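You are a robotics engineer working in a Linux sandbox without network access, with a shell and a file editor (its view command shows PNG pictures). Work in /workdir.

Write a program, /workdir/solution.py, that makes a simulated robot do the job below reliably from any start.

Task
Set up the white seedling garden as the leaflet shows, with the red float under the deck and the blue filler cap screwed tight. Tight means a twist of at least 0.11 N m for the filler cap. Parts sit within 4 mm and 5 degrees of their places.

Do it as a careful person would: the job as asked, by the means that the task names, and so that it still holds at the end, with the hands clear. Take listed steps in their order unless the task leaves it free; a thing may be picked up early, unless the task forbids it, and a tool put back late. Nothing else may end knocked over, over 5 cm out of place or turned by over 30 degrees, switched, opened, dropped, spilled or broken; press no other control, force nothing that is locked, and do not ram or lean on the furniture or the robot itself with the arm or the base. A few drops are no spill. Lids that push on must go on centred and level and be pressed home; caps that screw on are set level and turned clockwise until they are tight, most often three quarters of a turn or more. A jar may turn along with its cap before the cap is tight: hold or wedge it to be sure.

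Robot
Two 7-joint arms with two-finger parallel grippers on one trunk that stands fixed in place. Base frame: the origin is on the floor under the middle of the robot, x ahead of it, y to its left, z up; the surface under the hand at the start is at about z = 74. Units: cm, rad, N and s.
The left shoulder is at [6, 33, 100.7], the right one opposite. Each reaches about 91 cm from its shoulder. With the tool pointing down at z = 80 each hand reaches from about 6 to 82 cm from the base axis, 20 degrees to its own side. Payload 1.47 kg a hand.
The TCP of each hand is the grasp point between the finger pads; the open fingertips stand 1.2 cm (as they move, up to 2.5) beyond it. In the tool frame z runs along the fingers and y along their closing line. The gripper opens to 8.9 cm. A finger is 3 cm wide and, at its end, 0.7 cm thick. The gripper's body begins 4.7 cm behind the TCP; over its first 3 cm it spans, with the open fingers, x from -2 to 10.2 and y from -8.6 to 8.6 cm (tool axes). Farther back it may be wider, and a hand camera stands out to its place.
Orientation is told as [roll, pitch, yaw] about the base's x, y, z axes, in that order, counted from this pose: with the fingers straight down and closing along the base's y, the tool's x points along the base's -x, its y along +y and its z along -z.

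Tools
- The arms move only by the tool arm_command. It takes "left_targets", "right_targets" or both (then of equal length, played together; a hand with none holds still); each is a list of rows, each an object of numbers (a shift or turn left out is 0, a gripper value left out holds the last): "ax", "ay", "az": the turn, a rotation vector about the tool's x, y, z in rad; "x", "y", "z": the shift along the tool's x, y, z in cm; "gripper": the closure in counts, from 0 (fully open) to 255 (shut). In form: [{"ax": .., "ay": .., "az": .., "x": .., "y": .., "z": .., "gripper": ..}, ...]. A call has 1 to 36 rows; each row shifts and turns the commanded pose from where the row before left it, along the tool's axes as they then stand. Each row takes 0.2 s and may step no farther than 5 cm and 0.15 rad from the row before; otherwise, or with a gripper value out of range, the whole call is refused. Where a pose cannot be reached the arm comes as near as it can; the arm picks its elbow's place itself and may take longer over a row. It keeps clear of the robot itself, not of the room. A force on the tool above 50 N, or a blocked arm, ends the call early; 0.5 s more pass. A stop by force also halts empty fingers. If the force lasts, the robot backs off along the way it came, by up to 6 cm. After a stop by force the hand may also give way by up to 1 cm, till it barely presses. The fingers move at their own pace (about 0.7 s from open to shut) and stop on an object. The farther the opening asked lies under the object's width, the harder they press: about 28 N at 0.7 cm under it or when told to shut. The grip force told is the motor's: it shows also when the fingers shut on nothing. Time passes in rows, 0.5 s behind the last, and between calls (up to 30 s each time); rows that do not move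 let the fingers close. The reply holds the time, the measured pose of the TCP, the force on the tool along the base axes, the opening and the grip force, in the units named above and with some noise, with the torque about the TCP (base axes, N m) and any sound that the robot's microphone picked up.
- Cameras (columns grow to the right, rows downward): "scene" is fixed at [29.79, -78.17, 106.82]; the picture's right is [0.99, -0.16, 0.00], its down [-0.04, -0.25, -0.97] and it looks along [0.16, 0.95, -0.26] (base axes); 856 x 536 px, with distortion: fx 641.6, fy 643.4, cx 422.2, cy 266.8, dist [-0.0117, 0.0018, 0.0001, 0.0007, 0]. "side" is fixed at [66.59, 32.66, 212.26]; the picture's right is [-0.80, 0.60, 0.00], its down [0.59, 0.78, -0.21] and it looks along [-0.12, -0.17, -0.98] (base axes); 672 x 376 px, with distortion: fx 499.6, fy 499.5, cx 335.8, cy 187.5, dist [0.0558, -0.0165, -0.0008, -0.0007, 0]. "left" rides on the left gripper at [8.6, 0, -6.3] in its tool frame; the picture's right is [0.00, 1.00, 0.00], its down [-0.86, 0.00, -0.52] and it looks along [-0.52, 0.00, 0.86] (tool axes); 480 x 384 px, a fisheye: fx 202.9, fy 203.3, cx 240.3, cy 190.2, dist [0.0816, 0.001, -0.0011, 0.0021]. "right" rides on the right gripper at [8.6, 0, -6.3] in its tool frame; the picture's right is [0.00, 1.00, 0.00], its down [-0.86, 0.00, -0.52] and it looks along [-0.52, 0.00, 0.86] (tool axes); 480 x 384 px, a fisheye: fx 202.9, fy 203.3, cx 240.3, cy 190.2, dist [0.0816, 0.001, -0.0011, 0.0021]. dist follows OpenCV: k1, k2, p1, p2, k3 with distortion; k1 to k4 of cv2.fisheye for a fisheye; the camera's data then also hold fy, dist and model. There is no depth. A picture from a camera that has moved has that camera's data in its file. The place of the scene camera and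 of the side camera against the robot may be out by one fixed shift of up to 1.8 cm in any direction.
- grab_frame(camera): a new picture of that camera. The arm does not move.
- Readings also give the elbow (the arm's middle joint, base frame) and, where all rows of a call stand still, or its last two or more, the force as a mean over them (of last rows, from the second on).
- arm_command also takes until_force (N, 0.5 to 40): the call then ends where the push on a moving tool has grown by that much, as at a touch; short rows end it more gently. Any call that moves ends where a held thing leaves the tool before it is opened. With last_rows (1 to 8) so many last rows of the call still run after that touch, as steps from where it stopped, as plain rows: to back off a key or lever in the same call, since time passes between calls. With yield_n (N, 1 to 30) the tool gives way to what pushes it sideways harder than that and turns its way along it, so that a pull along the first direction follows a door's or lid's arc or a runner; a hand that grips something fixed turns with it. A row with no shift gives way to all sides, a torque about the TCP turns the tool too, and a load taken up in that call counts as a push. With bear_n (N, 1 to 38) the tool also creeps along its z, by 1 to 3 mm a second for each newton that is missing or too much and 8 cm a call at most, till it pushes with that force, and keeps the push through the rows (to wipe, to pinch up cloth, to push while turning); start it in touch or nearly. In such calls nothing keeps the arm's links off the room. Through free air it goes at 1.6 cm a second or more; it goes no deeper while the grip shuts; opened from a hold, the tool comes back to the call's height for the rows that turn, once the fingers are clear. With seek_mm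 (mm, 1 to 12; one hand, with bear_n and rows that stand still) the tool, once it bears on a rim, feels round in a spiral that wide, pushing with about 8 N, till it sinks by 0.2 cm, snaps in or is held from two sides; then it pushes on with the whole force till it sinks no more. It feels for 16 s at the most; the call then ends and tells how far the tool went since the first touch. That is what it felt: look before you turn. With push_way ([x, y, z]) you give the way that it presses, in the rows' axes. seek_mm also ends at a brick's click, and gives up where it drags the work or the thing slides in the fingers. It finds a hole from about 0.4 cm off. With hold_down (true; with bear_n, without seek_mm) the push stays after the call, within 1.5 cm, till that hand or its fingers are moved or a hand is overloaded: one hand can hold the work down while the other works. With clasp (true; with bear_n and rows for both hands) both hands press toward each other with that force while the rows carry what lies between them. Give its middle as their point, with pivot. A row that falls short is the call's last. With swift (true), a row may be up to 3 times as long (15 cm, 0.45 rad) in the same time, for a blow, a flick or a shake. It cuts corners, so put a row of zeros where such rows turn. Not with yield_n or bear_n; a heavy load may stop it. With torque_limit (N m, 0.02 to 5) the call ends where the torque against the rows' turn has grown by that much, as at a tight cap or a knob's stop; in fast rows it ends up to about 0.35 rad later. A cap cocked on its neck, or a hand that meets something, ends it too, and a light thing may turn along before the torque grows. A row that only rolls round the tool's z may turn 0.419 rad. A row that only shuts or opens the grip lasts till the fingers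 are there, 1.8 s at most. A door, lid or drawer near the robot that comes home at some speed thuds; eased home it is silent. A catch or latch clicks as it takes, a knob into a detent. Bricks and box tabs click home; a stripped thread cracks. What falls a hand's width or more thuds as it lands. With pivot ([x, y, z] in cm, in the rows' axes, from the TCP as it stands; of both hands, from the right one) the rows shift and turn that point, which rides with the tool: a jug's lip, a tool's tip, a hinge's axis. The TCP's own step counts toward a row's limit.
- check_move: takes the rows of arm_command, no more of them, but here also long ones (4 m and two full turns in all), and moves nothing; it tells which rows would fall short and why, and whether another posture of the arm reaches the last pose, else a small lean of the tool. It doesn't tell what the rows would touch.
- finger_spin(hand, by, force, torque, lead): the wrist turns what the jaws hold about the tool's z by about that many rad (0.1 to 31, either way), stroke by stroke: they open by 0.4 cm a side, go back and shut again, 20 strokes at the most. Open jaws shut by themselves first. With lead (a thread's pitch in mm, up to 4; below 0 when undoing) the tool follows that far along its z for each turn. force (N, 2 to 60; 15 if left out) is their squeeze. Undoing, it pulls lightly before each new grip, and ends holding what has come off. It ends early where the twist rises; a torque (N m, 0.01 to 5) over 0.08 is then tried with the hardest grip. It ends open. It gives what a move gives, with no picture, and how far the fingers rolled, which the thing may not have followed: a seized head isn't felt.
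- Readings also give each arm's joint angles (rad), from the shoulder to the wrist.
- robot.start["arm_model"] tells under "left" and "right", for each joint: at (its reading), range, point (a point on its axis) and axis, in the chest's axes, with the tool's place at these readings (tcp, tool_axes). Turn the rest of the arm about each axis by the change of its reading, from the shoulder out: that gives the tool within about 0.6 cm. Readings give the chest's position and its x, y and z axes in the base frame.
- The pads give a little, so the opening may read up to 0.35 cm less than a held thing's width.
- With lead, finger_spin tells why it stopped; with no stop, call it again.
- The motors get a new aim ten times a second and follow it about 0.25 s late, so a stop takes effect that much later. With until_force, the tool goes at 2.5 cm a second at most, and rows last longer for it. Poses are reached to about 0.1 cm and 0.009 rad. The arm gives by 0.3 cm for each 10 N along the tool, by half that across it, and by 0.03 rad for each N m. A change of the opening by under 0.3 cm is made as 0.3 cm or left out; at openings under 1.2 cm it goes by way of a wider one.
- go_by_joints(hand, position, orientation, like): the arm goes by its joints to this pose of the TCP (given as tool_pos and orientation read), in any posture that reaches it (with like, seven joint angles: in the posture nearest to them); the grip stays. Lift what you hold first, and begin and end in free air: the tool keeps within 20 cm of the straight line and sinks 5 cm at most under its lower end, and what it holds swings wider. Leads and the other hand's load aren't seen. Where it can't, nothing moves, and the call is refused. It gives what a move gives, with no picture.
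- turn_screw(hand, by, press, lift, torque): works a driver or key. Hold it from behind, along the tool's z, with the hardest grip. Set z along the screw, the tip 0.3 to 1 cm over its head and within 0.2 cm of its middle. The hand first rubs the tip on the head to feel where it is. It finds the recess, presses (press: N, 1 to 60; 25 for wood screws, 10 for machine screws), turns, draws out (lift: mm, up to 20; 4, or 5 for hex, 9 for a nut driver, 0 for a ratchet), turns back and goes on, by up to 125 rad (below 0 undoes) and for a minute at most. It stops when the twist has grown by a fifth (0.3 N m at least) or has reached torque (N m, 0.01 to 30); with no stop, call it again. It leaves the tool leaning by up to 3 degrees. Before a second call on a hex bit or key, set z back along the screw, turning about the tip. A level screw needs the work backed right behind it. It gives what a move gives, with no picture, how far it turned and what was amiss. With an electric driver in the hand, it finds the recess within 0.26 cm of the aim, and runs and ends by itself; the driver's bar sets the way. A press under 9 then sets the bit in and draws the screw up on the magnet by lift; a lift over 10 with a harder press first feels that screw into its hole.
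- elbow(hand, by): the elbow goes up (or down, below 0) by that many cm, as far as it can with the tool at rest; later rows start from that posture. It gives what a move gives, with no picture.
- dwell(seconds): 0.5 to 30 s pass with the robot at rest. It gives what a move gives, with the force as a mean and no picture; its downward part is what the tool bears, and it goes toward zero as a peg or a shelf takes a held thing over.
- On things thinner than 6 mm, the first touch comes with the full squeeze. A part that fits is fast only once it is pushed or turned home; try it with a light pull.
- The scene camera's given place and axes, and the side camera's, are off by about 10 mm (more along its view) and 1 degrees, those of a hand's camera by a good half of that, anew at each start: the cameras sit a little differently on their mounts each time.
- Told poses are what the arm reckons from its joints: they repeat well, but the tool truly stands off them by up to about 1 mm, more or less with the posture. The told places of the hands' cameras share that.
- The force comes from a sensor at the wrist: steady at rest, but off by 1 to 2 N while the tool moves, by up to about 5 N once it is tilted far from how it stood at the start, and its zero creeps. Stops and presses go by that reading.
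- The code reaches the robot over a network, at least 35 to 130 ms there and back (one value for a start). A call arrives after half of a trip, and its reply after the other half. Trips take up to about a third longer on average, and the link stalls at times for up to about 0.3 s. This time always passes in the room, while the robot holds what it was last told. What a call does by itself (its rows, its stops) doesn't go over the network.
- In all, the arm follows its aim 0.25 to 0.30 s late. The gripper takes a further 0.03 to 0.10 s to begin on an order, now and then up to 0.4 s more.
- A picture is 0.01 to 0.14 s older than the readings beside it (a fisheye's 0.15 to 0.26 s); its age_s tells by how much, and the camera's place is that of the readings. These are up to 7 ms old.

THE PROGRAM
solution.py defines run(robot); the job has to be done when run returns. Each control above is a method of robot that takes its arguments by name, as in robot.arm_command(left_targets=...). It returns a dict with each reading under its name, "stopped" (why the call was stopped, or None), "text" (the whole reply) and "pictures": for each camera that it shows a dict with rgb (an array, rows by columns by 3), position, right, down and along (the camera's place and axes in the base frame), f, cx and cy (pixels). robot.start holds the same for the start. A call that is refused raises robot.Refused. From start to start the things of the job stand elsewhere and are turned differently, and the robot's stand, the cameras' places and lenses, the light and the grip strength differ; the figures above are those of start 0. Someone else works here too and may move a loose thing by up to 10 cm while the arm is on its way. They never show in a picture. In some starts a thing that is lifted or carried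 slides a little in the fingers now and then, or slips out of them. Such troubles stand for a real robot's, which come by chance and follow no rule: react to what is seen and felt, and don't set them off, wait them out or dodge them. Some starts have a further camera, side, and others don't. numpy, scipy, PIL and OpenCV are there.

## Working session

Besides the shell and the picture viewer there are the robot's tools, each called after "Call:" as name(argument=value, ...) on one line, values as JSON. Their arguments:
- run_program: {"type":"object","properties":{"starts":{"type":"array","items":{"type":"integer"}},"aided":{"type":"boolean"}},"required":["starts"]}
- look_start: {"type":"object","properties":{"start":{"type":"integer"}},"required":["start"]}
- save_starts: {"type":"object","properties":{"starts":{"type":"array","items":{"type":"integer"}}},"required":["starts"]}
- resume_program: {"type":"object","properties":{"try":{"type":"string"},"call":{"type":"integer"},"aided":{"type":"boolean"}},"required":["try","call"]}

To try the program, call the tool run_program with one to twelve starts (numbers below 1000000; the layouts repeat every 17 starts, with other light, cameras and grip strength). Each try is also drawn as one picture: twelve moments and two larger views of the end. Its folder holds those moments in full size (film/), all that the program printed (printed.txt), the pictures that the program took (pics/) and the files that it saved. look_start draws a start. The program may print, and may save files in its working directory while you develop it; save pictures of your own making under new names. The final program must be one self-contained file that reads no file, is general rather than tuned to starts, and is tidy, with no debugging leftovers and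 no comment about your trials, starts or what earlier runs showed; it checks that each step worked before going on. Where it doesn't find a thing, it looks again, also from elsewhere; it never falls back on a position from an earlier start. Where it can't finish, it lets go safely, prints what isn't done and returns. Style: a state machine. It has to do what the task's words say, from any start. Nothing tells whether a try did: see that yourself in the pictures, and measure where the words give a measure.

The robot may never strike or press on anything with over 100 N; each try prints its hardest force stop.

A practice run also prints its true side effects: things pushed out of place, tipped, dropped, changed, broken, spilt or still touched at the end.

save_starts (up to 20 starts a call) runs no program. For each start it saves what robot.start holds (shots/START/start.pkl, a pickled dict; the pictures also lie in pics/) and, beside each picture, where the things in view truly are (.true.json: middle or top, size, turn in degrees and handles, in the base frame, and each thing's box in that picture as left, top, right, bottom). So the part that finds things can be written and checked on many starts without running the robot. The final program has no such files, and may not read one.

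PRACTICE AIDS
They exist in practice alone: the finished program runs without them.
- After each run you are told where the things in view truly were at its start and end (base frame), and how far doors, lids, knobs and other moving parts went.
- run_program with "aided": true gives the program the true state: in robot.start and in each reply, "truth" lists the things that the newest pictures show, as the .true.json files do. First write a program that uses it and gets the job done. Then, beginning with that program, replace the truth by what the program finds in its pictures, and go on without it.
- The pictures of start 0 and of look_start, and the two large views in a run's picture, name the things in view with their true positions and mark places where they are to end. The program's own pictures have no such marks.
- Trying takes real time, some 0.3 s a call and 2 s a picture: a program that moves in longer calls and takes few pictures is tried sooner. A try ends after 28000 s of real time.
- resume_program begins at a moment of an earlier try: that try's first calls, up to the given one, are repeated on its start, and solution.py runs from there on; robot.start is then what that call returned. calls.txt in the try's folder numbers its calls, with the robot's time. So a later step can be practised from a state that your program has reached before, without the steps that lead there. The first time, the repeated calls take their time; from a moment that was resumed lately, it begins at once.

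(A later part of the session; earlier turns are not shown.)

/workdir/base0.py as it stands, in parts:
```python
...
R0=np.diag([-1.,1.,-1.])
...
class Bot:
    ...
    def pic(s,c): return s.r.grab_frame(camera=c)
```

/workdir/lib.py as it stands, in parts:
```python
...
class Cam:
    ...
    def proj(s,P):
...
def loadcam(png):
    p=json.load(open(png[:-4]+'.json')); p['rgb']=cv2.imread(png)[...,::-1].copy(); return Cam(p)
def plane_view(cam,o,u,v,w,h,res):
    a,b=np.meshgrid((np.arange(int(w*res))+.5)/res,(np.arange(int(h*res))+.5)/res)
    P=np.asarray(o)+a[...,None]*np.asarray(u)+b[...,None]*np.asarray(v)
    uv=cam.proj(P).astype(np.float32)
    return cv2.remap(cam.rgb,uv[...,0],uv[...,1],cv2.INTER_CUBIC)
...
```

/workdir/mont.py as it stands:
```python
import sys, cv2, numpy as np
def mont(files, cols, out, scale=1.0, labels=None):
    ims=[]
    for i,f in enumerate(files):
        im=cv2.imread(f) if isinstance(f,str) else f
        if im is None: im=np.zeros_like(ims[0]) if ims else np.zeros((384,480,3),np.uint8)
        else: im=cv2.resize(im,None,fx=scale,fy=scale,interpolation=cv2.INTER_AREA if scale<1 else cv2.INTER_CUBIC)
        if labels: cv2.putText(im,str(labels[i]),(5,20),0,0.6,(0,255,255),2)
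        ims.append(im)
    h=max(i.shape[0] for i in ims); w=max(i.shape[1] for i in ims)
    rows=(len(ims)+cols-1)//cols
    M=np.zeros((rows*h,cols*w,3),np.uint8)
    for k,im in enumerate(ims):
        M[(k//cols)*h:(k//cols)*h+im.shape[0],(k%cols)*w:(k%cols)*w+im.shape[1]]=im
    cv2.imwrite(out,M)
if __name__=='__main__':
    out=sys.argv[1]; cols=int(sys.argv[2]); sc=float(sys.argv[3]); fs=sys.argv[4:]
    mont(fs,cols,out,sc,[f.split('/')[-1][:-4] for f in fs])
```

```bash
cd /workdir; cat runs/*_start18/printed.txt | cut -c1-900
```

```text
STOP stopped in row 3 (left hand): the arm was blocked (forearm on something outside); the commanded pose is now the measured one
left [ 35  35 111] [0.  0.  0.3] -> [36.9, 15.13, 108.55] [0.002, 0.003, 0.035] [0.682, -0.41, -0.124, 2.098, -0.049, 1.456, -2.532] [0.99, 37.9, 129.59] [] 1.0
right [ 50 -15 100] [0 0 0] -> [50.0, -15.14, 100.04] [-0.002, 0.002, -0.002] [1.644, -0.002, -1.257, 1.944, -0.002, 1.201, -2.752] [10.89, -31.09, 130.01] [] 2.2
dwell [49.97, -15.01, 99.97] [0.0, -0.002, 0.0] [0.1, -0.2, -0.2] [0.03, 0.01, 0.0] 3.3
dwell [49.97, -15.01, 99.98] [0.0, -0.002, 0.0] [0.1, -0.2, -0.2] [0.03, 0.01, 0.0] 4.3
zero [49.97, -15.01, 99.98] [0.0, -0.002, 0.0] [0.1, 0.0, -0.3] [0.0, 0.01, 0.0] 5.1
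zero [49.97, -15.01, 99.98] [0.0, -0.002, 0.0] [0.1, -0.1, -0.2] [0.02, 0.01, 0.0] 5.9
y+.03 [49.97, -15.01, 99.98] [0.0, -0.002, 0.0] [0.1, -0.1, -0.2] [0.02, 0.02, 0.0] 6.7
y+.03 [50.01, -14.97, 99.98] [0.0, -0.002, 0.0] [0.1, -0.2, -0.3] [0.03, 0.01, 0.0] 7.5
y+.03 [50.01, -14.96, 99.98] [0.0, -0.002, 0.0] [-0.1, -0.2, -0.2] [0.02, -0.01, 0.0] 8.2
y+.03 [49.95, -14.86, 99.98] [0.0, -0.002, 0.0] [0.1, -0.3, -0.3] [0.04, 0.01, 0.0] 9.0
y+.03 [49.95, -14.87, 99.98] [0.0, -0.002, 0.0] [0.1, 0.0, 0.0] [0.0, 0.01, 0.0] 9.8
y-.03 [49.95, -14.87, 99.98] [0.0, -0.002, 0.0] [0.3, -0.2, -0.2] [0.03, 0.03, 0.0] 10.6
y-.03 [49.95, -14.87, 99.98] [0.0, -0.002, 0.0] [0.1, -0.1, -0.3] [0.01, 0.01, 0.0] 11.4
y-.03 [49.94, -14.98, 99.99] [0.0, -0.002, 0.0] [0.1, -0.2, 0.1] [0.02, 0.01, 0.0] 12.2
y-.03 [49.93, -14.98, 99.98] [0.0, 0.0, 0.0] [0.1, 0.1, -0.1] [-0.01, 0.01, 0.0] 12.9
y-.03 [49.93, -14.98, 99.98] [0.0, -0.002, 0.0] [0.1, -0.1, 0.0] [0.02, 0.02, 0.0] 13.7
x+.05 [49.92, -15.02, 99.99] [0.0, 0.0, 0.0] [0.1, -0.2, 0.0] [0.03, 0.02, 0.0] 14.5
x+.05 [49.92, -15.02, 99.99] [0.0, -0.002, 0.0] [0.1, -0.2, 0.0] [0.02, 0.01, 0.0] 15.3
x+.05 [49.81, -14.99, 99.99] [0.0, -0.002, 0.0] [0.1, -0.3, 0.0] [0.04, 0.02, 0.01] 16.1
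x+.05 [49.81, -15.0, 99.99] [0.0, -0.002, 0.0] [0.0, -0.2, 0.0] [0.02, -0.01, 0.0] 16.8
x-.05 [49.81, -15.0, 99.99] [0.0, -0.002, 0.0] [0.0, -0.2, 0.1] [0.03, 0.01, 0.01] 17.6
x-.05 [49.81, -15.0, 99.99] [0.0, -0.002, 0.0] [0.0, -0.1, 0.1] [0.02, 0.0, 0.01] 18.4
x-.05 [49.95, -15.01, 100.01] [0.0, -0.002, 0.0] [-0.1, -0.2, 0.0] [0.03, -0.02, 0.01] 19.2
x-.05 [49.95, -15.0, 100.01] [0.0, -0.002, 0.0] [0.1, -0.1, -0.1] [0.02, 0.01, 0.01] 20.0
az+ [49.95, -15.0, 100.01] [0.0, -0.002, 0.0] [0.0, -0.1, -0.1] [0.01, 0.0, 0.0] 20.7
az+ [49.95, -15.0, 100.01] [0.0, -0.002, 0.0] [0.1, -0.1, 0.0] [0.02, 0.01, 0.01] 21.5
az+ [49.95, -14.97, 100.01] [0.0, -0.002, -0.007] [-0.1, 0.0, -0.1] [0.01, -0.02, 0.01] 22.3
az+ [49.98, -15.0, 100.03] [0.0, -0.002, -0.009] [0.1, -0.1, -0.2] [0.02, 0.02, 0.01] 23.1
az- [49.98, -15.0, 100.03] [0.0, -0.002, -0.009] [0.0, -0.2, -0.1] [0.03, 0.0, 0.01] 23.9
az- [49.98, -15.0, 100.03] [0.0, -0.002, -0.009] [0.1, -0.1, -0.1] [0.01, 0.01, 0.01] 24.6
az- [49.97, -15.03, 100.03] [0.002, -0.002, 0.0] [0.0, -0.1, -0.1] [0.02, 0.01, 0.0] 25.4
az- [49.97, -15.04, 100.03] [0.002, -0.002, 0.0] [0.0, 0.0, -0.3] [0.0, 0.0, 0.01] 26.2
ay+ [49.97, -15.04, 100.03] [0.002, -0.002, 0.0] [-0.1, 0.0, -0.2] [0.0, -0.01, 0.01] 27.0
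ay+ [49.97, -15.04, 100.03] [0.002, -0.002, 0.0] [-0.1, 0.0, -0.1] [0.01, -0.01, 0.01] 27.8
ay+ [50.04, -15.03, 100.02] [-0.002, 0.011, 0.0] [0.1, -0.2, -0.3] [0.03, 0.01, 0.0] 28.6
ay+ [50.0, -15.03, 100.0] [-0.002, 0.011, 0.0] [0.0, -0.2, -0.1] [0.04, 0.0, 0.0] 29.3
ay- [50.01, -15.03, 100.01] [-0.002, 0.011, 0.0] [-0.2, 0.0, -0.2] [0.01, -0.03, 0.0] 30.1
ay- [50.01, -15.03, 100.01] [-0.002, 0.011, 0.0] [0.0, -0.3, -0.1] [0.04, 0.0, 0.0] 30.9
ay- [49.97, -15.03, 100.01] [0.004, -0.001, 0.0] [0.1, -0.1, -0.3] [0.02, 0.0, 0.01] 31.7
ay- [50.0, -15.03, 99.98] [0.002, -0.001, 0.0] [-0.1, -0.3, -0.3] [0.04, -0.01, 0.0] 32.5
right [ 55 -12 100] [ 0.   0.  -0.5] -> [54.97, -12.01, 100.01] [-0.004, 0.0, -0.501] [1.395, 0.424, -1.192, 1.686, 0.403, 1.314, -2.513] [13.19, -20.2, 126.59] [] 33.8
right [ 55 -12 100] [ 0.   0.  -0.5] -> [54.99, -11.93, 100.05] [-0.002, 0.0, -0.497] [1.393, 0.424, -1.19, 1.684, 0.403, 1.314, -2.517] [13.2, -20.31, 126.58] [] 34.6
right [ 55 -12 100] [ 0.   0.  -0.5] -> [54.98, -12.01, 99.94] [0.007, 0.0, -0.498] [1.398, 0.415, -1.192, 1.698, 0.403, 1.3, -2.519] [13.09, -20.49, 126.69] [] 35.4
right [ 50 -15 100] [0 0 0] -> [50.02, -14.96, 99.99] [0.0, 0.002, -0.005] [1.721, 0.009, -1.335, 1.943, 0.009, 1.199, -2.754] [10.81, -30.8, 130.0] [] 36.9
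right [ 50 -15 100] [0 0 0] -> [50.03, -15.06, 100.03] [-0.002, 0.0, 0.003] [1.721, 0.005, -1.333, 1.943, 0.003, 1.199, -2.759] [10.8, -30.9, 130.01] [] 37.7
right [ 50 -15 100] [0 0 0] -> [49.94, -15.03, 100.03] [0.0, 0.0, 0.002] [1.723, -0.007, -1.332, 1.946, -0.009, 1.197, -2.749] [10.9, -31.2, 130.0] [] 38.5
{'stopped': None, 'text': 'right hand would fall short: row 1 (row 1: the arm is stretched; short by 18.5 cm and 0.0 rad; no clear posture reaches the last pose from here)', 'right hand would fall short': 'row 1 (row 1: the arm is stretched; short by 18.5 cm and 0.0 rad; no clear posture reaches the last pose from here)', 'pictures': {}}
{'stopped': None, 'text': 'right hand would fall short: row 1 (row 1: joint 7 at its end (1 is at the shoulder); short by 0.0 cm and 0.785 rad; another posture of the arm reaches the last pose)', 'right hand would fall short': 'row 1 (row 1: joint 7 at its end (1 is at the shoulder); short by 0.0 cm and 0.785 rad; another posture of the arm reaches the last pose)', 'pictures': {}}
{'stopped': None, 'text': 'every row is in reach', 'every row is in reach': '', 'pictures': {}}
['Refused', 'start']
60 6.81 0.1 39.9
120 4.68 0.1 40.9
180 2.6 0.0 42.0
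220 1.2 0.1 43.0
240 0.6 0.1 44.1
255 0.0 22.3 45.1
200 1.87 0.1 46.2
0 8.89 0.0 47.6
```

```bash
cd /workdir; ls runs/003_start18/film; python3 -c "
from mont import mont
mont([f'shots/{i}/pics/000_side.png' for i in (1,7,9,16,2,6)]+[f'shots/{i}/pics/000_left.png' for i in (1,7,9)],3,'v/a.png',0.9,[1,7,9,16,2,6,1,7,9])
"
```

```text
00_0s.png
01_5s.png
02_11s.png
03_11s.png
04_16s.png
05_22s.png
06_27s.png
07_32s.png
08_38s.png
09_38s.png
10_43s.png
11_48s.png
```

View /workdir/runs/003_start18/film.png

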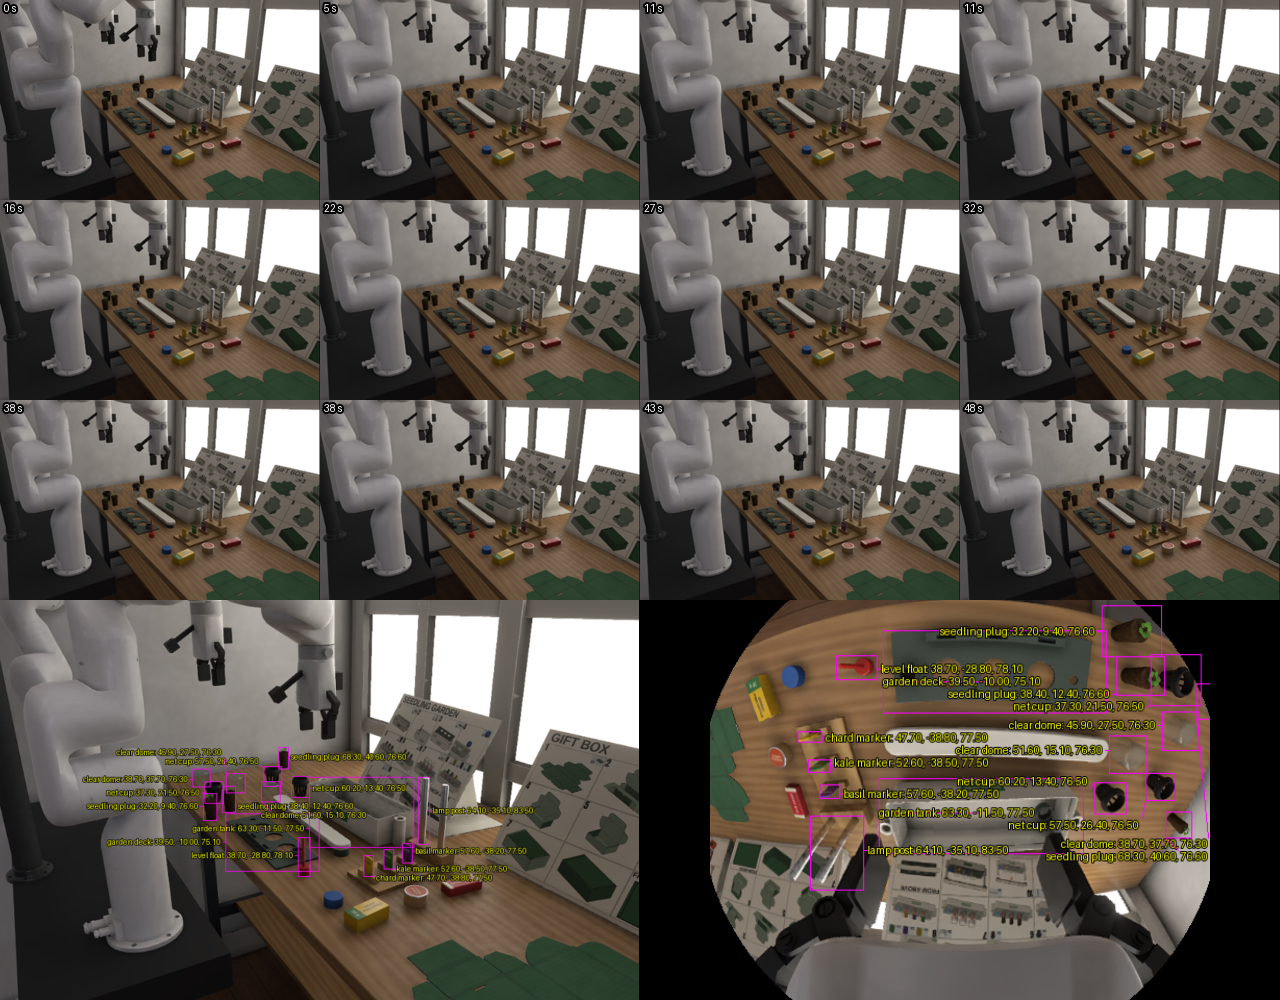

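View /workdir/v/a.png

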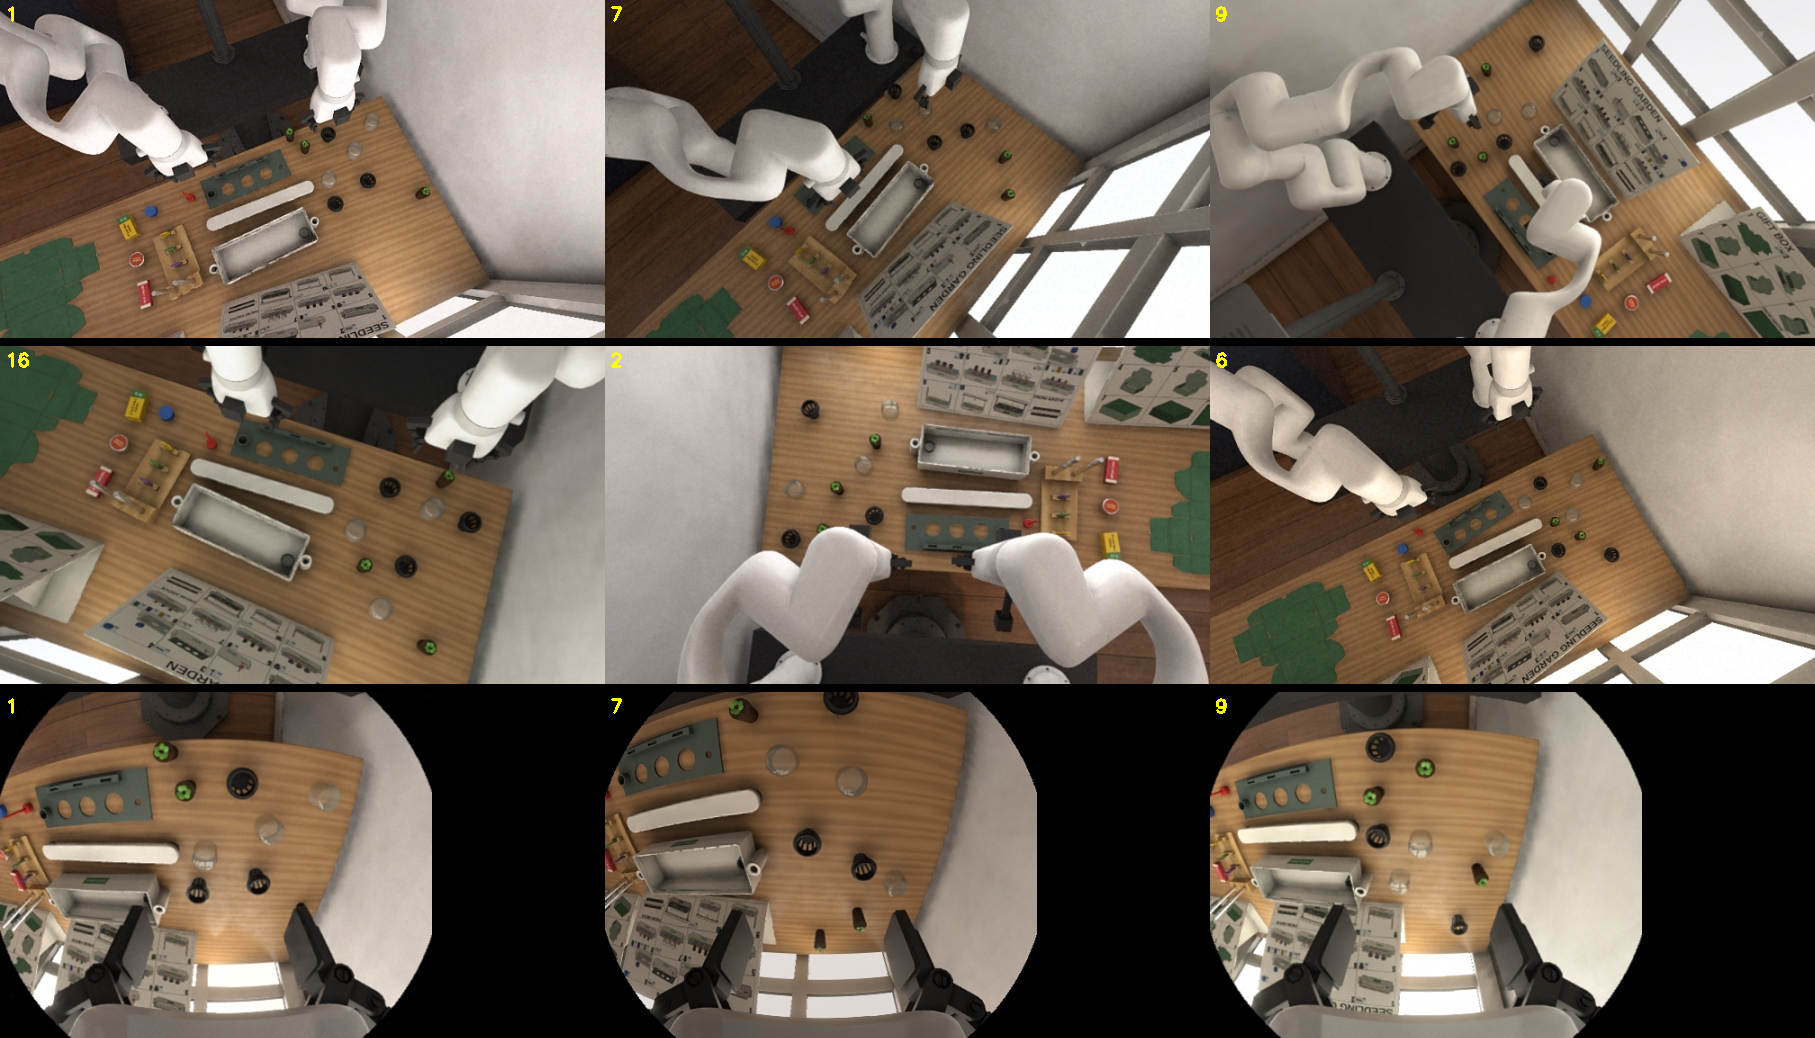

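```bash
cd /workdir
python3 -c "
from lib import *
from mont import mont
ims=[]
for i in range(17):
    c=loadcam(f'shots/{i}/pics/000_left.png')
    im=plane_view(c,[110,80,74],[0,-1,0],[-1,0,0],80,100,3.5).copy()
    for y in range(0,80,10): cv2.line(im,(int((80-y)*3.5),0),(int((80-y)*3.5),350),(0,0,255) if y!=50 else (255,0,0),1)
    for x in range(10,110,10): cv2.line(im,(0,int((110-x)*3.5)),(10,int((110-x)*3.5)),(0,0,255) if x!=50 else (255,0,0),1)
    ims.append(im[...,::-1].copy())
mont(ims,6,'v/a.png',1.0,list(range(17)))
"
```

```text
(no output)
```

View /workdir/v/a.png

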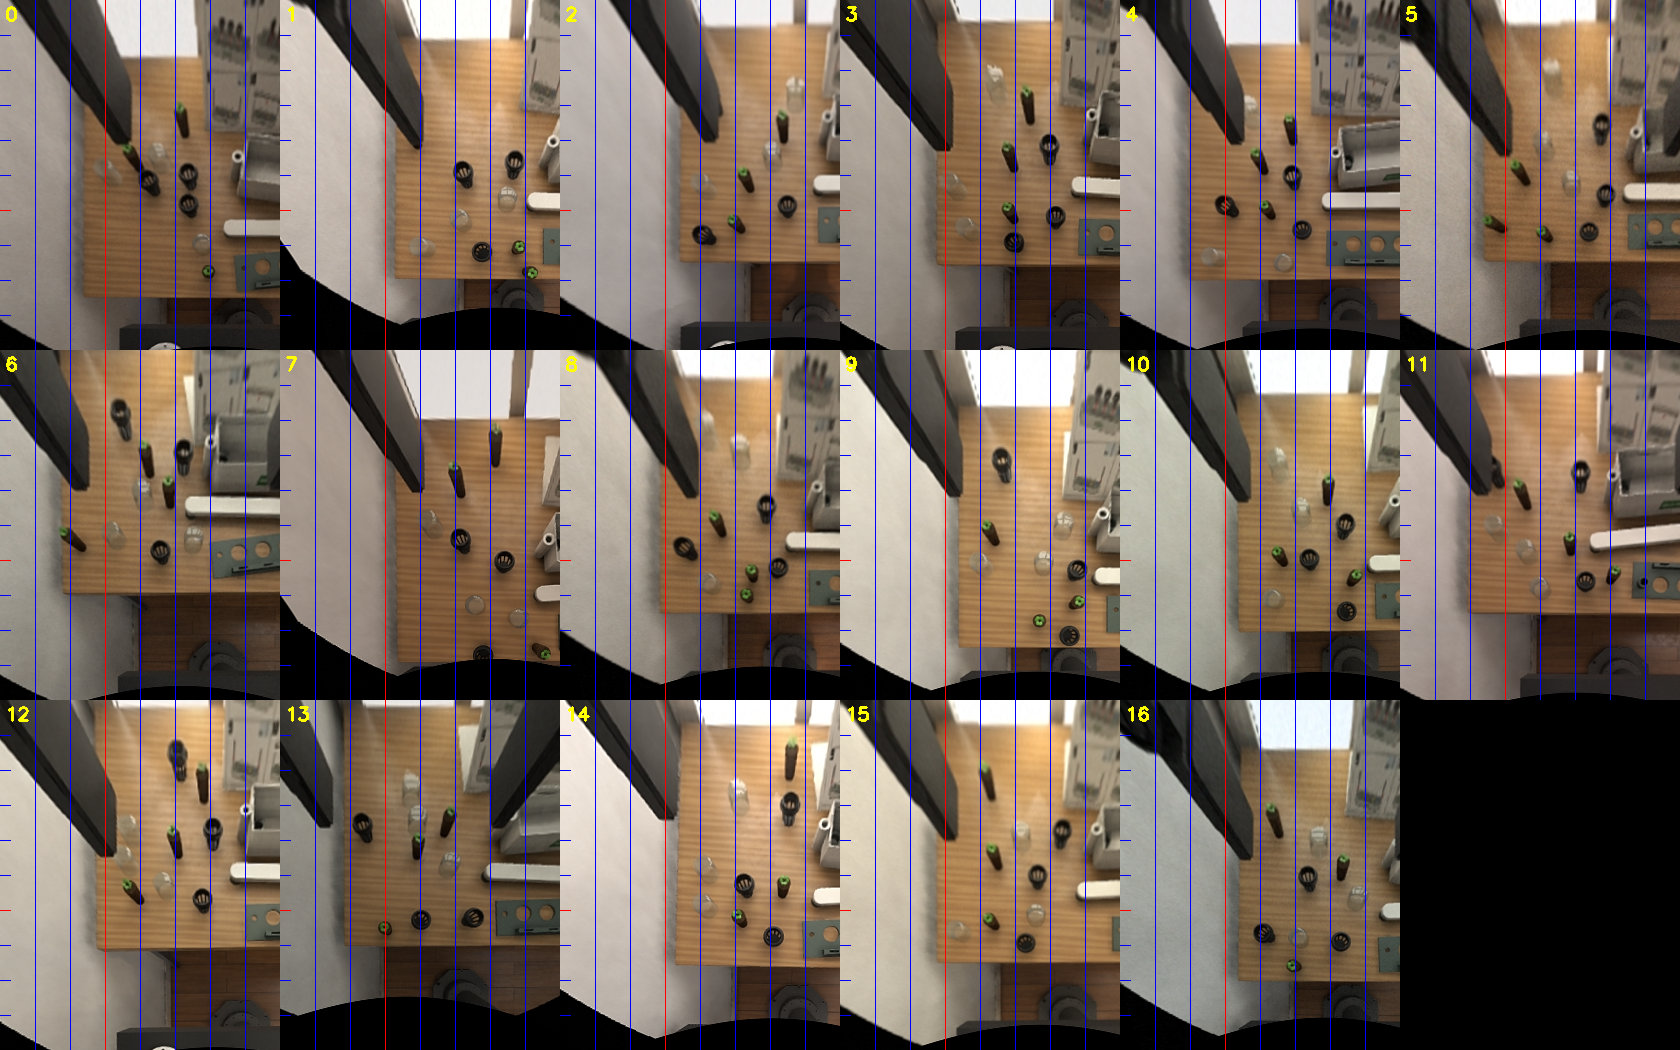

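```bash
cd /workdir
cat >> base0.py <<'E'
def R2ori(R): return Rot.from_matrix(R@R0).as_euler('xyz')
def rotm(a,t):
    K=np.array([[0,-a[2],a[1]],[a[2],0,-a[0]],[-a[1],a[0],0]]); return np.eye(3)+np.sin(t)*K+(1-np.cos(t))*K@K
class Kin:
    def __init__(s,start,h):
        m=start['arm_model'][h]; o=np.array(start['chest position'],float)
        s.q0=np.array(m['at']); s.lim=np.array(m['range']); s.pt=np.array(m['point'])+o; s.ax=np.array(m['axis']); s.ax/=np.linalg.norm(s.ax,axis=1)[:,None]
        s.tcp=np.array(m['tcp'])+o; s.Rt=np.array(m['tool_axes']).T; s.side=1 if h=='left' else -1
    def fk(s,q):
        R=np.eye(3); t=np.zeros(3); P=[];A=[];Rs=[]
        for i in range(7):
            P.append(R@s.pt[i]+t); A.append(R@s.ax[i]); r=rotm(s.ax[i],q[i]-s.q0[i]); t=t+R@(s.pt[i]-r@s.pt[i]); R=R@r; Rs.append((R,t))
        return R@s.tcp+t,R@s.Rt,np.array(P),np.array(A),Rs
    def ik(s,p,R,q,it=60):
        q=np.array(q,float)
        for _ in range(it):
            p1,R1,P,A,_=s.fk(q); e=np.r_[(p-p1)/30,Rot.from_matrix(R@R1.T).as_rotvec()]
            if np.linalg.norm(e)<1e-4: return q
            J=np.r_[np.cross(A,p1-P).T/30,A.T]; d=J.T@np.linalg.solve(J@J.T+1e-4*np.eye(6),e)
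            q=np.clip(q+d*min(1,0.3/np.abs(d).max()),s.lim[:,0]+.1,s.lim[:,1]-.1)
        return None
CAMP=np.array([8.65,0,-6.3]); CAMZ=np.array([-0.5175,0,0.8557])
def look(target,dist,az,el,roll=0):
    """tool pose with the camera at dist from target, looking along azimuth az, el below horizontal"""
    az,el=np.radians(az),np.radians(el)
    R=rotm([0,0,1],az)@rotm([0,1,0],el-np.radians(58.8))@R0
    d=R@CAMZ; R=rotm(d,np.radians(roll))@R
    c=np.array(target,float)-dist*d
    return c-R@CAMP,R
def jgo(b,h,p,R,pic=True,extra=()):
    import time
    k=Kin(b.r.start,h); q0=np.array(b.last[h+'_joint angles']); best=None; rng=np.random.default_rng(0)
    for i in range(14):
        seed=q0.copy() if i==0 else np.array([0.5,0.3,0,1.5,0,1.2,rng.uniform(-2.8,2.8)])+rng.normal(0,.3,7)
        q=k.ik(np.array(p,float),R,seed)
        if q is None: continue
        _,_,P,A,_=k.fk(q)
        c=np.abs(q-q0).sum()*.3+abs(q[2])+abs(q[4])*.5+(10*max(0,P[3][1]-38) if h=='left' else 0)
        if best is None or c<best[0]: best=(c,q)
    if best is None: print('no ik',p); return
    try:
        t0=b.last['time_s']; b.last=b.r.go_by_joints(hand=h,position=[float(x) for x in p],orientation=[float(x) for x in R2ori(R)],like=[float(x) for x in best[1]])
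    except b.r.Refused as e: print('refused',e); return
    r=b.last; print(h,np.round(p,1),np.round(np.array(r[h+'_tool_pos'])-p,2),'dq',np.round(np.array(r[h+'_joint angles'])-best[1],2),r['stopped'],round(r['time_s']-t0,1))
    if pic:
        b.last=b.r.dwell(seconds=0.5)
        for c in (h,)+tuple(extra): snap(b,c)
LOG=[]
def snap(b,c):
    p=b.pic(c)['pictures'][c]; LOG.append((c,{k:v for k,v in b.last.items() if k not in('pictures','text','arm_model')},p)); pickle.dump(LOG,open('log.pkl','wb'))
E
cat base0.py > solution.py; cat >> solution.py <<'E'
def run(robot):
    b=Bot(robot)
    Y=lambda d:rotm([0,0,1],np.radians(d))@R0
    ex=('scene','side')
    jgo(b,'left',[40,35,105],Y(20),extra=ex)
    for p,y in [([50,-20,100],0),([45,-15,98],-60),([45,-10,98],-120),([40,-10,98],-180),([40,-25,98],-240),([45,-25,98],-180),([45,0,98],-90)]:
        jgo(b,'right',p,Y(y),extra=ex)
    # tank
    for t,d,az,el in [([57,-2,78],24,0,90),([57,-13,78],16,0,90),([57,-2,78],16,0,90),([58,8,78],16,0,90),([58,8,78],18,0,50),([57,-2,78],20,0,45),([56,-13,78],18,0,50),
        ([45,-15,75],14,0,70),([45,-2,75],14,0,70),([45,10,75],14,0,70),
        ([33,8,75],14,0,90),([33,-2,75],14,0,90),([34,-12,75],14,0,90),([34,-12,75],16,0,55),([33,-2,75],16,0,55),([33,8,75],16,0,55),
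        ([36,-26,76],17,0,55),([36,-26,76],16,0,90),([43,-28,77],14,0,90),([44,-28,77],14,0,55),([50,-28,77],17,0,55)]:
        jgo(b,'right',*look(t,d,az,el))
    jgo(b,'right',[45,-25,100],Y(-60))
    for t,d,az,el in [([48,-28,77],17,-90,60),([59,-28,80],22,-90,60),([36,-26,76],16,-90,55),([45,-28,77],16,-180,60),([34,-2,75],16,-180,60)]:
        jgo(b,'right',*look(t,d,az,el))
    jgo(b,'right',[45,-35,105],Y(-90))
    for t,d,az,el in [([50,28,76],25,0,70),([50,26,77],14,0,90),([50,26,77],16,0,52),([39.5,22.6,77],13,0,90),([39.5,22.6,77],16,0,52),([32,21,77],13,0,90),([32,21,77],16,0,55),([36,22,77],16,90,55),([53,26,77],16,90,55),([50,26,77],22,140,60),([50,26,77],22,180,60),([50,26,77],22,90,80)]:
        jgo(b,'left',*look(t,d,az,el))
E
```

```text
(no output)
```

Call:
run_program(starts=[0])

```text
start 0: the program ran to its end; ended at 176 s after 151 calls; force stops 1, the hardest at 50 N; side effects: none; picture: runs/004_start0/film.png
truly, at the start (base frame, cm): garden tank middle [57.1, -2.5, 77.5], turned 82.0 degrees; level float middle [35.6, -22.7, 78.1], turned -84.0 degrees; garden deck middle [33.3, -1.2, 75.1], turned -85.0 degrees; net cup middle [55.5, 36.4, 76.5], turned -81.0 degrees; seedling plug middle [31.8, 20.7, 76.6], turned -78.0 degrees; clear dome middle [39.5, 22.6, 76.3], turned 67.0 degrees; kale marker middle [47.8, -28.1, 77.5], turned -93.0 degrees; net cup middle [49.4, 26.0, 76.5], turned 179.0 degrees; seedling plug middle [62.0, 40.7, 76.6], turned 84.0 degrees; clear dome middle [62.8, 34.4, 76.3], turned 95.0 degrees; basil marker middle [52.8, -28.4, 77.5], turned -93.0 degrees; net cup middle [57.2, 26.1, 76.5], turned -52.0 degrees; seedling plug middle [71.7, 27.9, 76.6], turned 22.0 degrees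; clear dome middle [59.0, 48.3, 76.3], turned 87.0 degrees; chard marker middle [42.9, -27.9, 77.5], turned -93.0 degrees; lamp post middle [59.6, -26.0, 83.5], turned -93.0 degrees
truly, at the end (base frame, cm): garden tank middle [57.8, 20.0, 77.5], turned 87.0 degrees; level float middle [35.6, -22.7, 78.1], turned -84.0 degrees; garden deck middle [33.3, -1.2, 75.1], turned -85.0 degrees; net cup middle [55.7, 42.0, 76.6], turned -112.0 degrees; seedling plug middle [31.8, 20.7, 76.6], turned -78.0 degrees; clear dome middle [36.8, 22.6, 76.3], turned 55.0 degrees; kale marker middle [51.7, -26.2, 77.5], turned -97.0 degrees; net cup middle [41.7, 18.4, 76.5], turned 120.0 degrees; seedling plug middle [62.0, 40.7, 76.6], turned 84.0 degrees; clear dome middle [74.9, 34.0, 76.3], turned 113.0 degrees; basil marker middle [56.6, -26.9, 77.5], turned -97.0 degrees; net cup middle [53.8, 37.8, 76.5], turned -20.0 degrees; seedling plug middle [71.7, 27.9, 76.6], turned 22.0 degrees; clear dome middle [59.0, 48.3, 76.3], turned 87.0 degrees; chard marker middle [46.7, -25.6, 77.5], turned -97.0 degrees; lamp post middle [63.9, -24.5, 83.5], turned -97.0 degrees
q [ 0.   -0.   -0.01  0.01 -0.   -0.    0.  ] None 2.3
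right [32.9  8.  82.4] [0.01 0.01 0.03] dq [-0.05  0.    0.05 -0.01 -0.01  0.01  0.01] None 1.7
right [ 35.3 -26.   84.2] [0.03 0.01 0.02] dq [ 0.02 -0.   -0.02 -0.   -0.01  0.    0.01] None 2.8
right [ 40.1 -26.   82.1] [0.06 0.04 0.01] dq [ 0.01 -0.   -0.01 -0.    0.   -0.   -0.  ] None 2.5
right [ 47.1 -28.   81.1] [-0.04 -0.02  0.04] dq [ 0.01 -0.01 -0.01  0.01  0.01 -0.01 -0.01] None 2.4
right [ 45.  -28.   82.8] [-0.04  0.04 -0.03] dq [-0.03  0.    0.03  0.    0.01 -0.   -0.  ] None 2.9
right [ 49.3 -28.   85.2] [-0.01 -0.03  0.01] dq [ 0.02  0.03 -0.02  0.    0.04  0.   -0.03] None 8.1
right [ 45 -25 100] [-0.04  0.05  0.04] dq [ 0.04 -0.   -0.03  0.   -0.01  0.    0.01] None 6.5
right [ 48.  -28.   85.2] [-0.03 -0.03 -0.02] dq [ 0.1  0.  -0.1 -0.   0.   0.  -0. ] None 1.6
right [ 59.  -25.5  92.6] [-0.07  0.04  0.04] dq [ 0.02 -0.   -0.02 -0.    0.01  0.   -0.  ] None 1.8
right [ 36.  -25.9  83.4] [-0.12 -0.01  0.02] dq [-0.01 -0.    0.01  0.    0.01  0.   -0.  ] None 2.3
right [ 44.5 -28.   84.4] [-0.07  0.    0.02] dq [-0.08 -0.    0.08  0.    0.02  0.   -0.01] None 2.6
right [33.5 -2.  82.4] [-0.06  0.05  0.05] dq [-0.07 -0.    0.07 -0.   -0.   -0.    0.  ] None 1.9
right [ 45 -35 105] [-0.04 -0.05  0.05] dq [ 0.02 -0.01 -0.02  0.01 -0.01 -0.    0.01] None 3.8
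left [48.7 28.  91.6] [0.01 0.01 0.  ] dq [-0.    0.01 -0.   -0.    0.01  0.01 -0.01] None 7.9
left [54.1 26.  81.1] [0.17 0.13 0.33] dq [ 0.02  0.03 -0.04 -0.02  0.02  0.03 -0.01] None 2.0
left [49.5 26.  84.4] [-0.05  0.06 -0.01] dq [ 0.    0.02 -0.01 -0.    0.03  0.01 -0.02] None 2.5
left [43.6 22.6 80.1] [-0.    0.01  0.02] dq [-0.01 -0.01  0.02  0.   -0.01 -0.01  0.01] None 2.2
left [39.  22.6 84.4] [0.05 0.03 0.05] dq [ 0.04 -0.   -0.04 -0.   -0.02  0.    0.01] None 7.5
left [36.1 21.  80.1] [-0.    0.01 -0.  ] dq [ 0.  0. -0. -0. -0.  0.  0.] None 2.0
left [31.9 21.  84.4] [ 0.03  0.04 -0.04] dq [ 0.    0.   -0.   -0.   -0.01  0.    0.01] None 2.0
left [36.  21.9 84.4] [ 0.02 -0.01  0.03] dq [-0.01 -0.    0.01 -0.    0.01  0.   -0.01] None 3.0
left [53.  25.9 84.4] [ 0.08  0.03 -0.04] dq [-0.01  0.    0.01 -0.   -0.    0.   -0.  ] None 1.8
left [51.9 24.4 89.6] [-0.03  0.02 -0.01] dq [ 0.04 -0.   -0.04 -0.   -0.    0.    0.  ] None 2.0
left [52.5 26.  89.6] [ 0.04 -0.03  0.01] dq [ 0.09  0.   -0.09 -0.    0.01  0.01 -0.01] None 1.8
left [50.  28.  89.7] [-0.04  0.    0.01] dq [-0.05 -0.    0.05  0.   -0.   -0.    0.  ] None 3.5
```

```bash
cd /workdir; head -26 runs/004_start0/printed.txt | cut -c1-230; python3 -c "
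from mont import mont; import pickle
L=pickle.load(open('runs/004_start0/log.pkl','rb'))
ix=[i for i,l in enumerate(L) if l[0]=='right']
print(ix,[i for i,l in enumerate(L) if l[0]=='left'])
mont([L[i][2]['rgb'][::-1,::-1,::-1].copy() for i in ix[4:28]],6,'v/a.png',0.66,ix[4:28])
"
```

```text
left [ 40  35 105] [ 0.04 -0.01 -0.06] dq [ 0.01  0.   -0.01 -0.   -0.    0.   -0.  ] None 2.1
right [ 50 -20 100] [-0.01  0.01 -0.05] dq [ 0.07  0.   -0.07 -0.   -0.    0.    0.  ] None 3.3
right [ 45 -15  98] [ 0.   -0.03  0.03] dq [-0.01 -0.    0.01 -0.    0.    0.   -0.  ] None 2.7
right [ 45 -10  98] [ 0.03 -0.01  0.01] dq [-0.07  0.    0.07 -0.    0.    0.   -0.  ] None 2.6
right [ 40 -10  98] [-0.01 -0.08  0.01] dq [-0.09 -0.    0.08  0.    0.02 -0.   -0.02] None 2.6
right [ 40 -25  98] [ 0.05 -0.05  0.  ] dq [-0.02  0.    0.01 -0.    0.01  0.   -0.01] None 2.1
right [ 45 -25  98] [0.02 0.02 0.01] dq [ 0.01  0.   -0.   -0.   -0.    0.   -0.  ] None 2.5
right [45  0 98] [-0.01  0.08 -0.03] dq [-0.04  0.    0.05 -0.   -0.01 -0.    0.01] None 2.9
no ik [61.15032367 -2.         92.13061172]
right [ 61.1 -13.   84.1] [0.   0.01 0.04] dq [-0.01 -0.02  0.04  0.04 -0.03 -0.02  0.01] None 4.2
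no ik [61.14532601 -2.         84.13049833]
no ik [62.14532601  8.         84.13049833]
right [56.   8.  86.9] [-0.01  0.05  0.02] dq [-0.02  0.    0.03 -0.01 -0.02  0.01  0.02] None 3.1
right [52.8 -2.  88.1] [ 0.01 -0.01  0.  ] dq [-0.02  0.    0.02 -0.   -0.    0.    0.  ] None 1.9
right [ 54.  -13.   86.9] [0.05 0.1  0.01] dq [-0.01  0.    0.01  0.   -0.   -0.    0.  ] None 2.3
right [ 47.5 -15.   80.3] [2.4  0.5  1.97] dq [ 0.01 -0.04  0.    0.02 -0.06 -0.09  0.05] stopped (right hand): the force on the tool passed its limit at 50 N (the readings are from after the stop); the commanded pose is now the m
right [47.5 -2.  80.3] [-0.11  0.12  0.14] dq [-0.02 -0.01  0.02  0.01 -0.   -0.01  0.  ] None 1.5
right [47.5 10.  80.3] [0.04 0.   0.03] dq [-0.01 -0.    0.01  0.   -0.01 -0.    0.01] None 1.7
right [37.1  8.  79.1] [-0.06  0.06  0.02] dq [-0.01 -0.    0.02  0.   -0.01 -0.01  0.01] None 1.6
right [37.1 -2.  79.1] [-0.05  0.03  0.02] dq [-0.01 -0.    0.02  0.01 -0.01 -0.01  0.01] None 1.6
right [ 38.1 -12.   79.1] [-0.    0.04 -0.02] dq [-0.06  0.    0.07  0.   -0.02 -0.01  0.02] None 1.4
right [ 33.9 -12.   82.4] [-0.01  0.06  0.  ] dq [-0.01  0.    0.01  0.   -0.   -0.01  0.  ] None 2.1
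right [32.9 -2.  82.4] [-0.03 -0.1  -0.01] dq [ 0.   -0.   -0.01  0.01 -0.   -0.    0.  ] None 2.3
right [32.9  8.  82.4] [0.01 0.01 0.03] dq [-0.05  0.    0.05 -0.01 -0.01  0.01  0.01] None 1.7
right [ 35.3 -26.   84.2] [0.03 0.01 0.02] dq [ 0.02 -0.   -0.02 -0.   -0.01  0.    0.01] None 2.8
right [ 40.1 -26.   82.1] [0.06 0.04 0.01] dq [ 0.01 -0.   -0.01 -0.    0.   -0.   -0.  ] None 2.5
[3, 6, 9, 12, 15, 18, 21, 24, 25, 26, 27, 28, 29, 30, 31, 32, 33, 34, 35, 36, 37, 38, 39, 40, 41, 42, 43, 44, 45, 46, 47, 48] [0, 49, 50, 51, 52, 53, 54, 55, 56, 57, 58, 59, 60]
```

View /workdir/v/a.png

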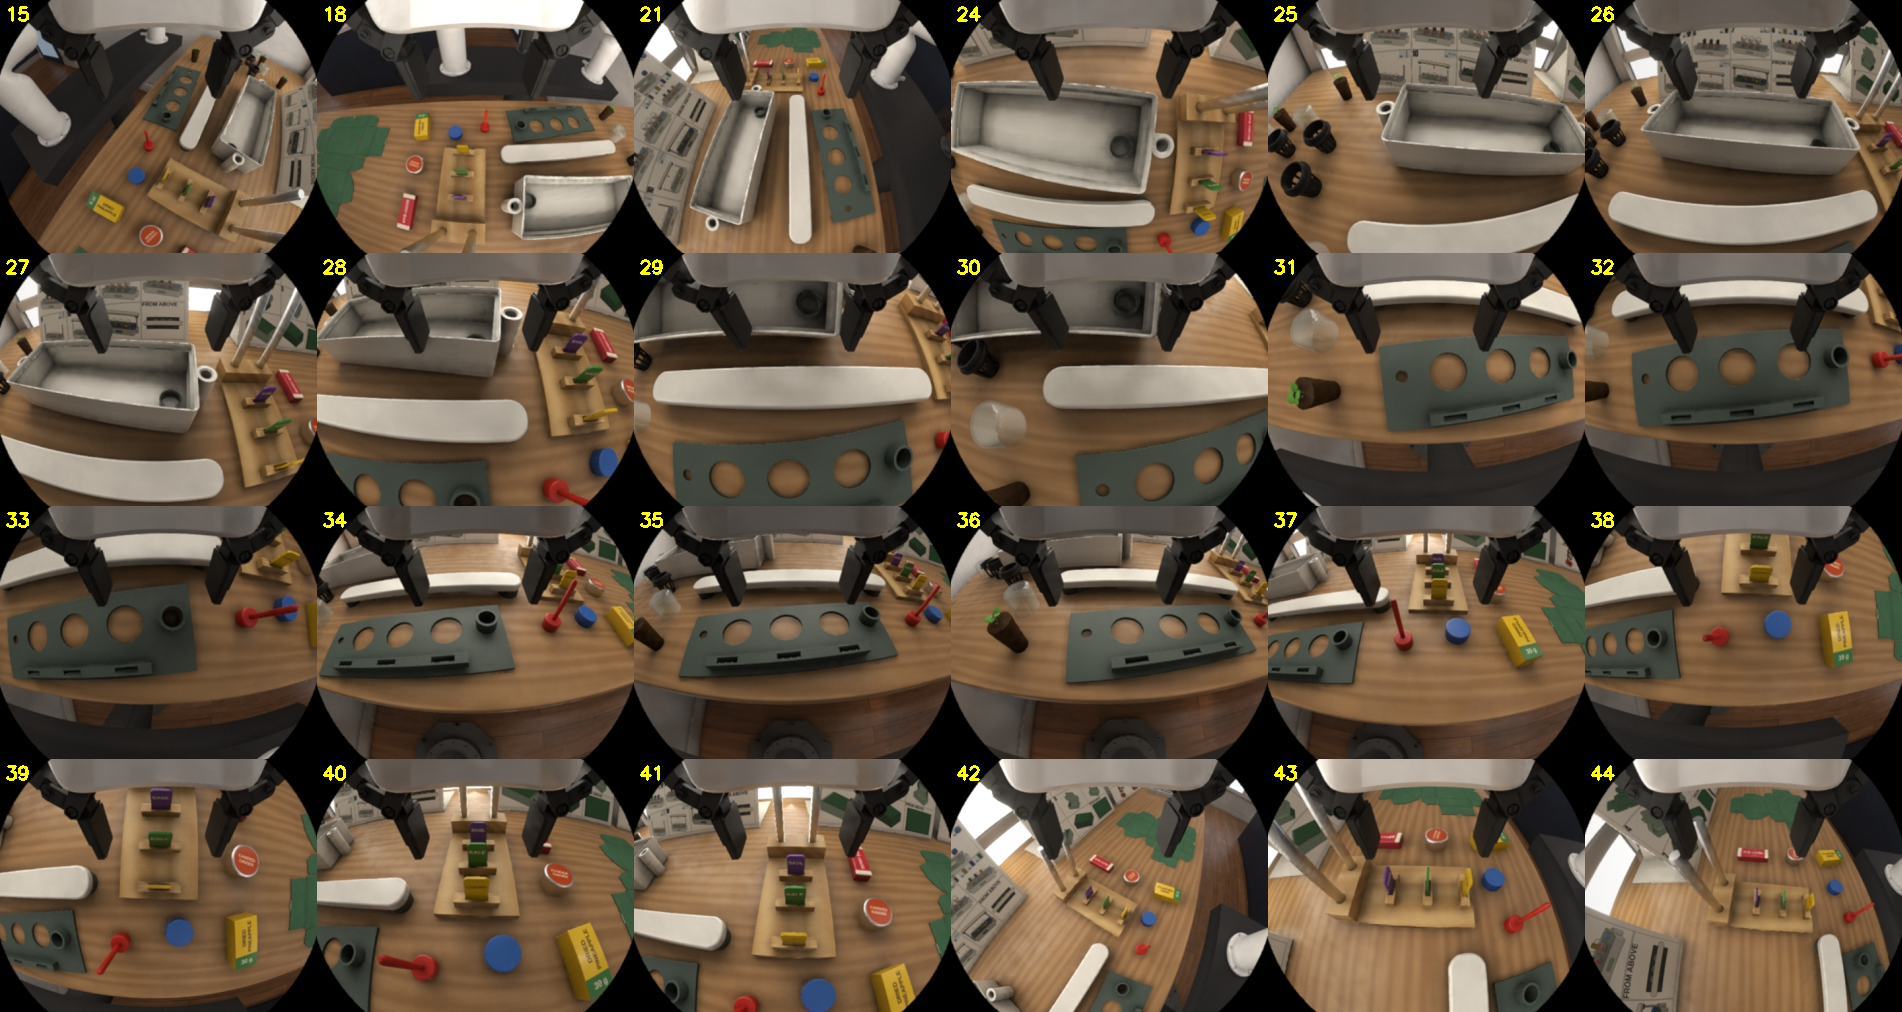

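```bash
cd /workdir; cat >> lib.py <<'E'
def zoom(cam,P,half,size=600,gain=1.5,up=(0,0,1)):
    """virtual pinhole view centred on P; half = half width in cm at P. returns image, virtual Cam"""
    d=np.asarray(P,float)-cam.p; r=np.linalg.norm(d); d/=r
    up=np.array(up,float)
    if abs(d@up)>0.97: up=np.array([1.,0,0])
    x=np.cross(d,up); x/=np.linalg.norm(x); y=np.cross(d,x)
    f=size/2*r/half
    v=Cam(dict(position=cam.p,right=x,down=y,along=d,f=f,cx=size/2-.5,cy=size/2-.5))
    u,w=np.meshgrid(np.arange(size)-v.cx,np.arange(size)-v.cy)
    Q=cam.p+d+u[...,None]/f*x+w[...,None]/f*y
    uv=cam.proj(Q).astype(np.float32)
    im=cv2.remap(cam.rgb,uv[...,0],uv[...,1],cv2.INTER_CUBIC)
    im=(255*np.clip(im/255.*gain,0,1)**0.7).astype(np.uint8); v.rgb=im
    return im,v
def grid(ims,cols,out,labels=None):
    from mont import mont
    mont([np.ascontiguousarray(i[...,::-1]) for i in ims],cols,out,1.0,labels)
E
python3 -c "
from lib import *
L=pickle.load(open('runs/004_start0/log.pkl','rb'))
C=[Cam(l[2]) for l in L]
sp=[(24,[56,-15,80],6),(27,[56,-15,79],7),(25,[59,12,79],7),(26,[57,-2,78],16),(33,[34,-12,75],4),(34,[34,-12,75],4),(32,[29.5,-2,75],5),(35,[29.5,-2,75],5),(37,[35.6,-22.7,78],5),(40,[35.6,-29,75],3.5),(39,[43,-28,77],4),(43,[50,-26,77],8)]
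grid([zoom(C[i],p,h,480)[0] for i,p,h in sp],4,'v/a.png',[s[0] for s in sp])
"
```

```text
(no output)
```

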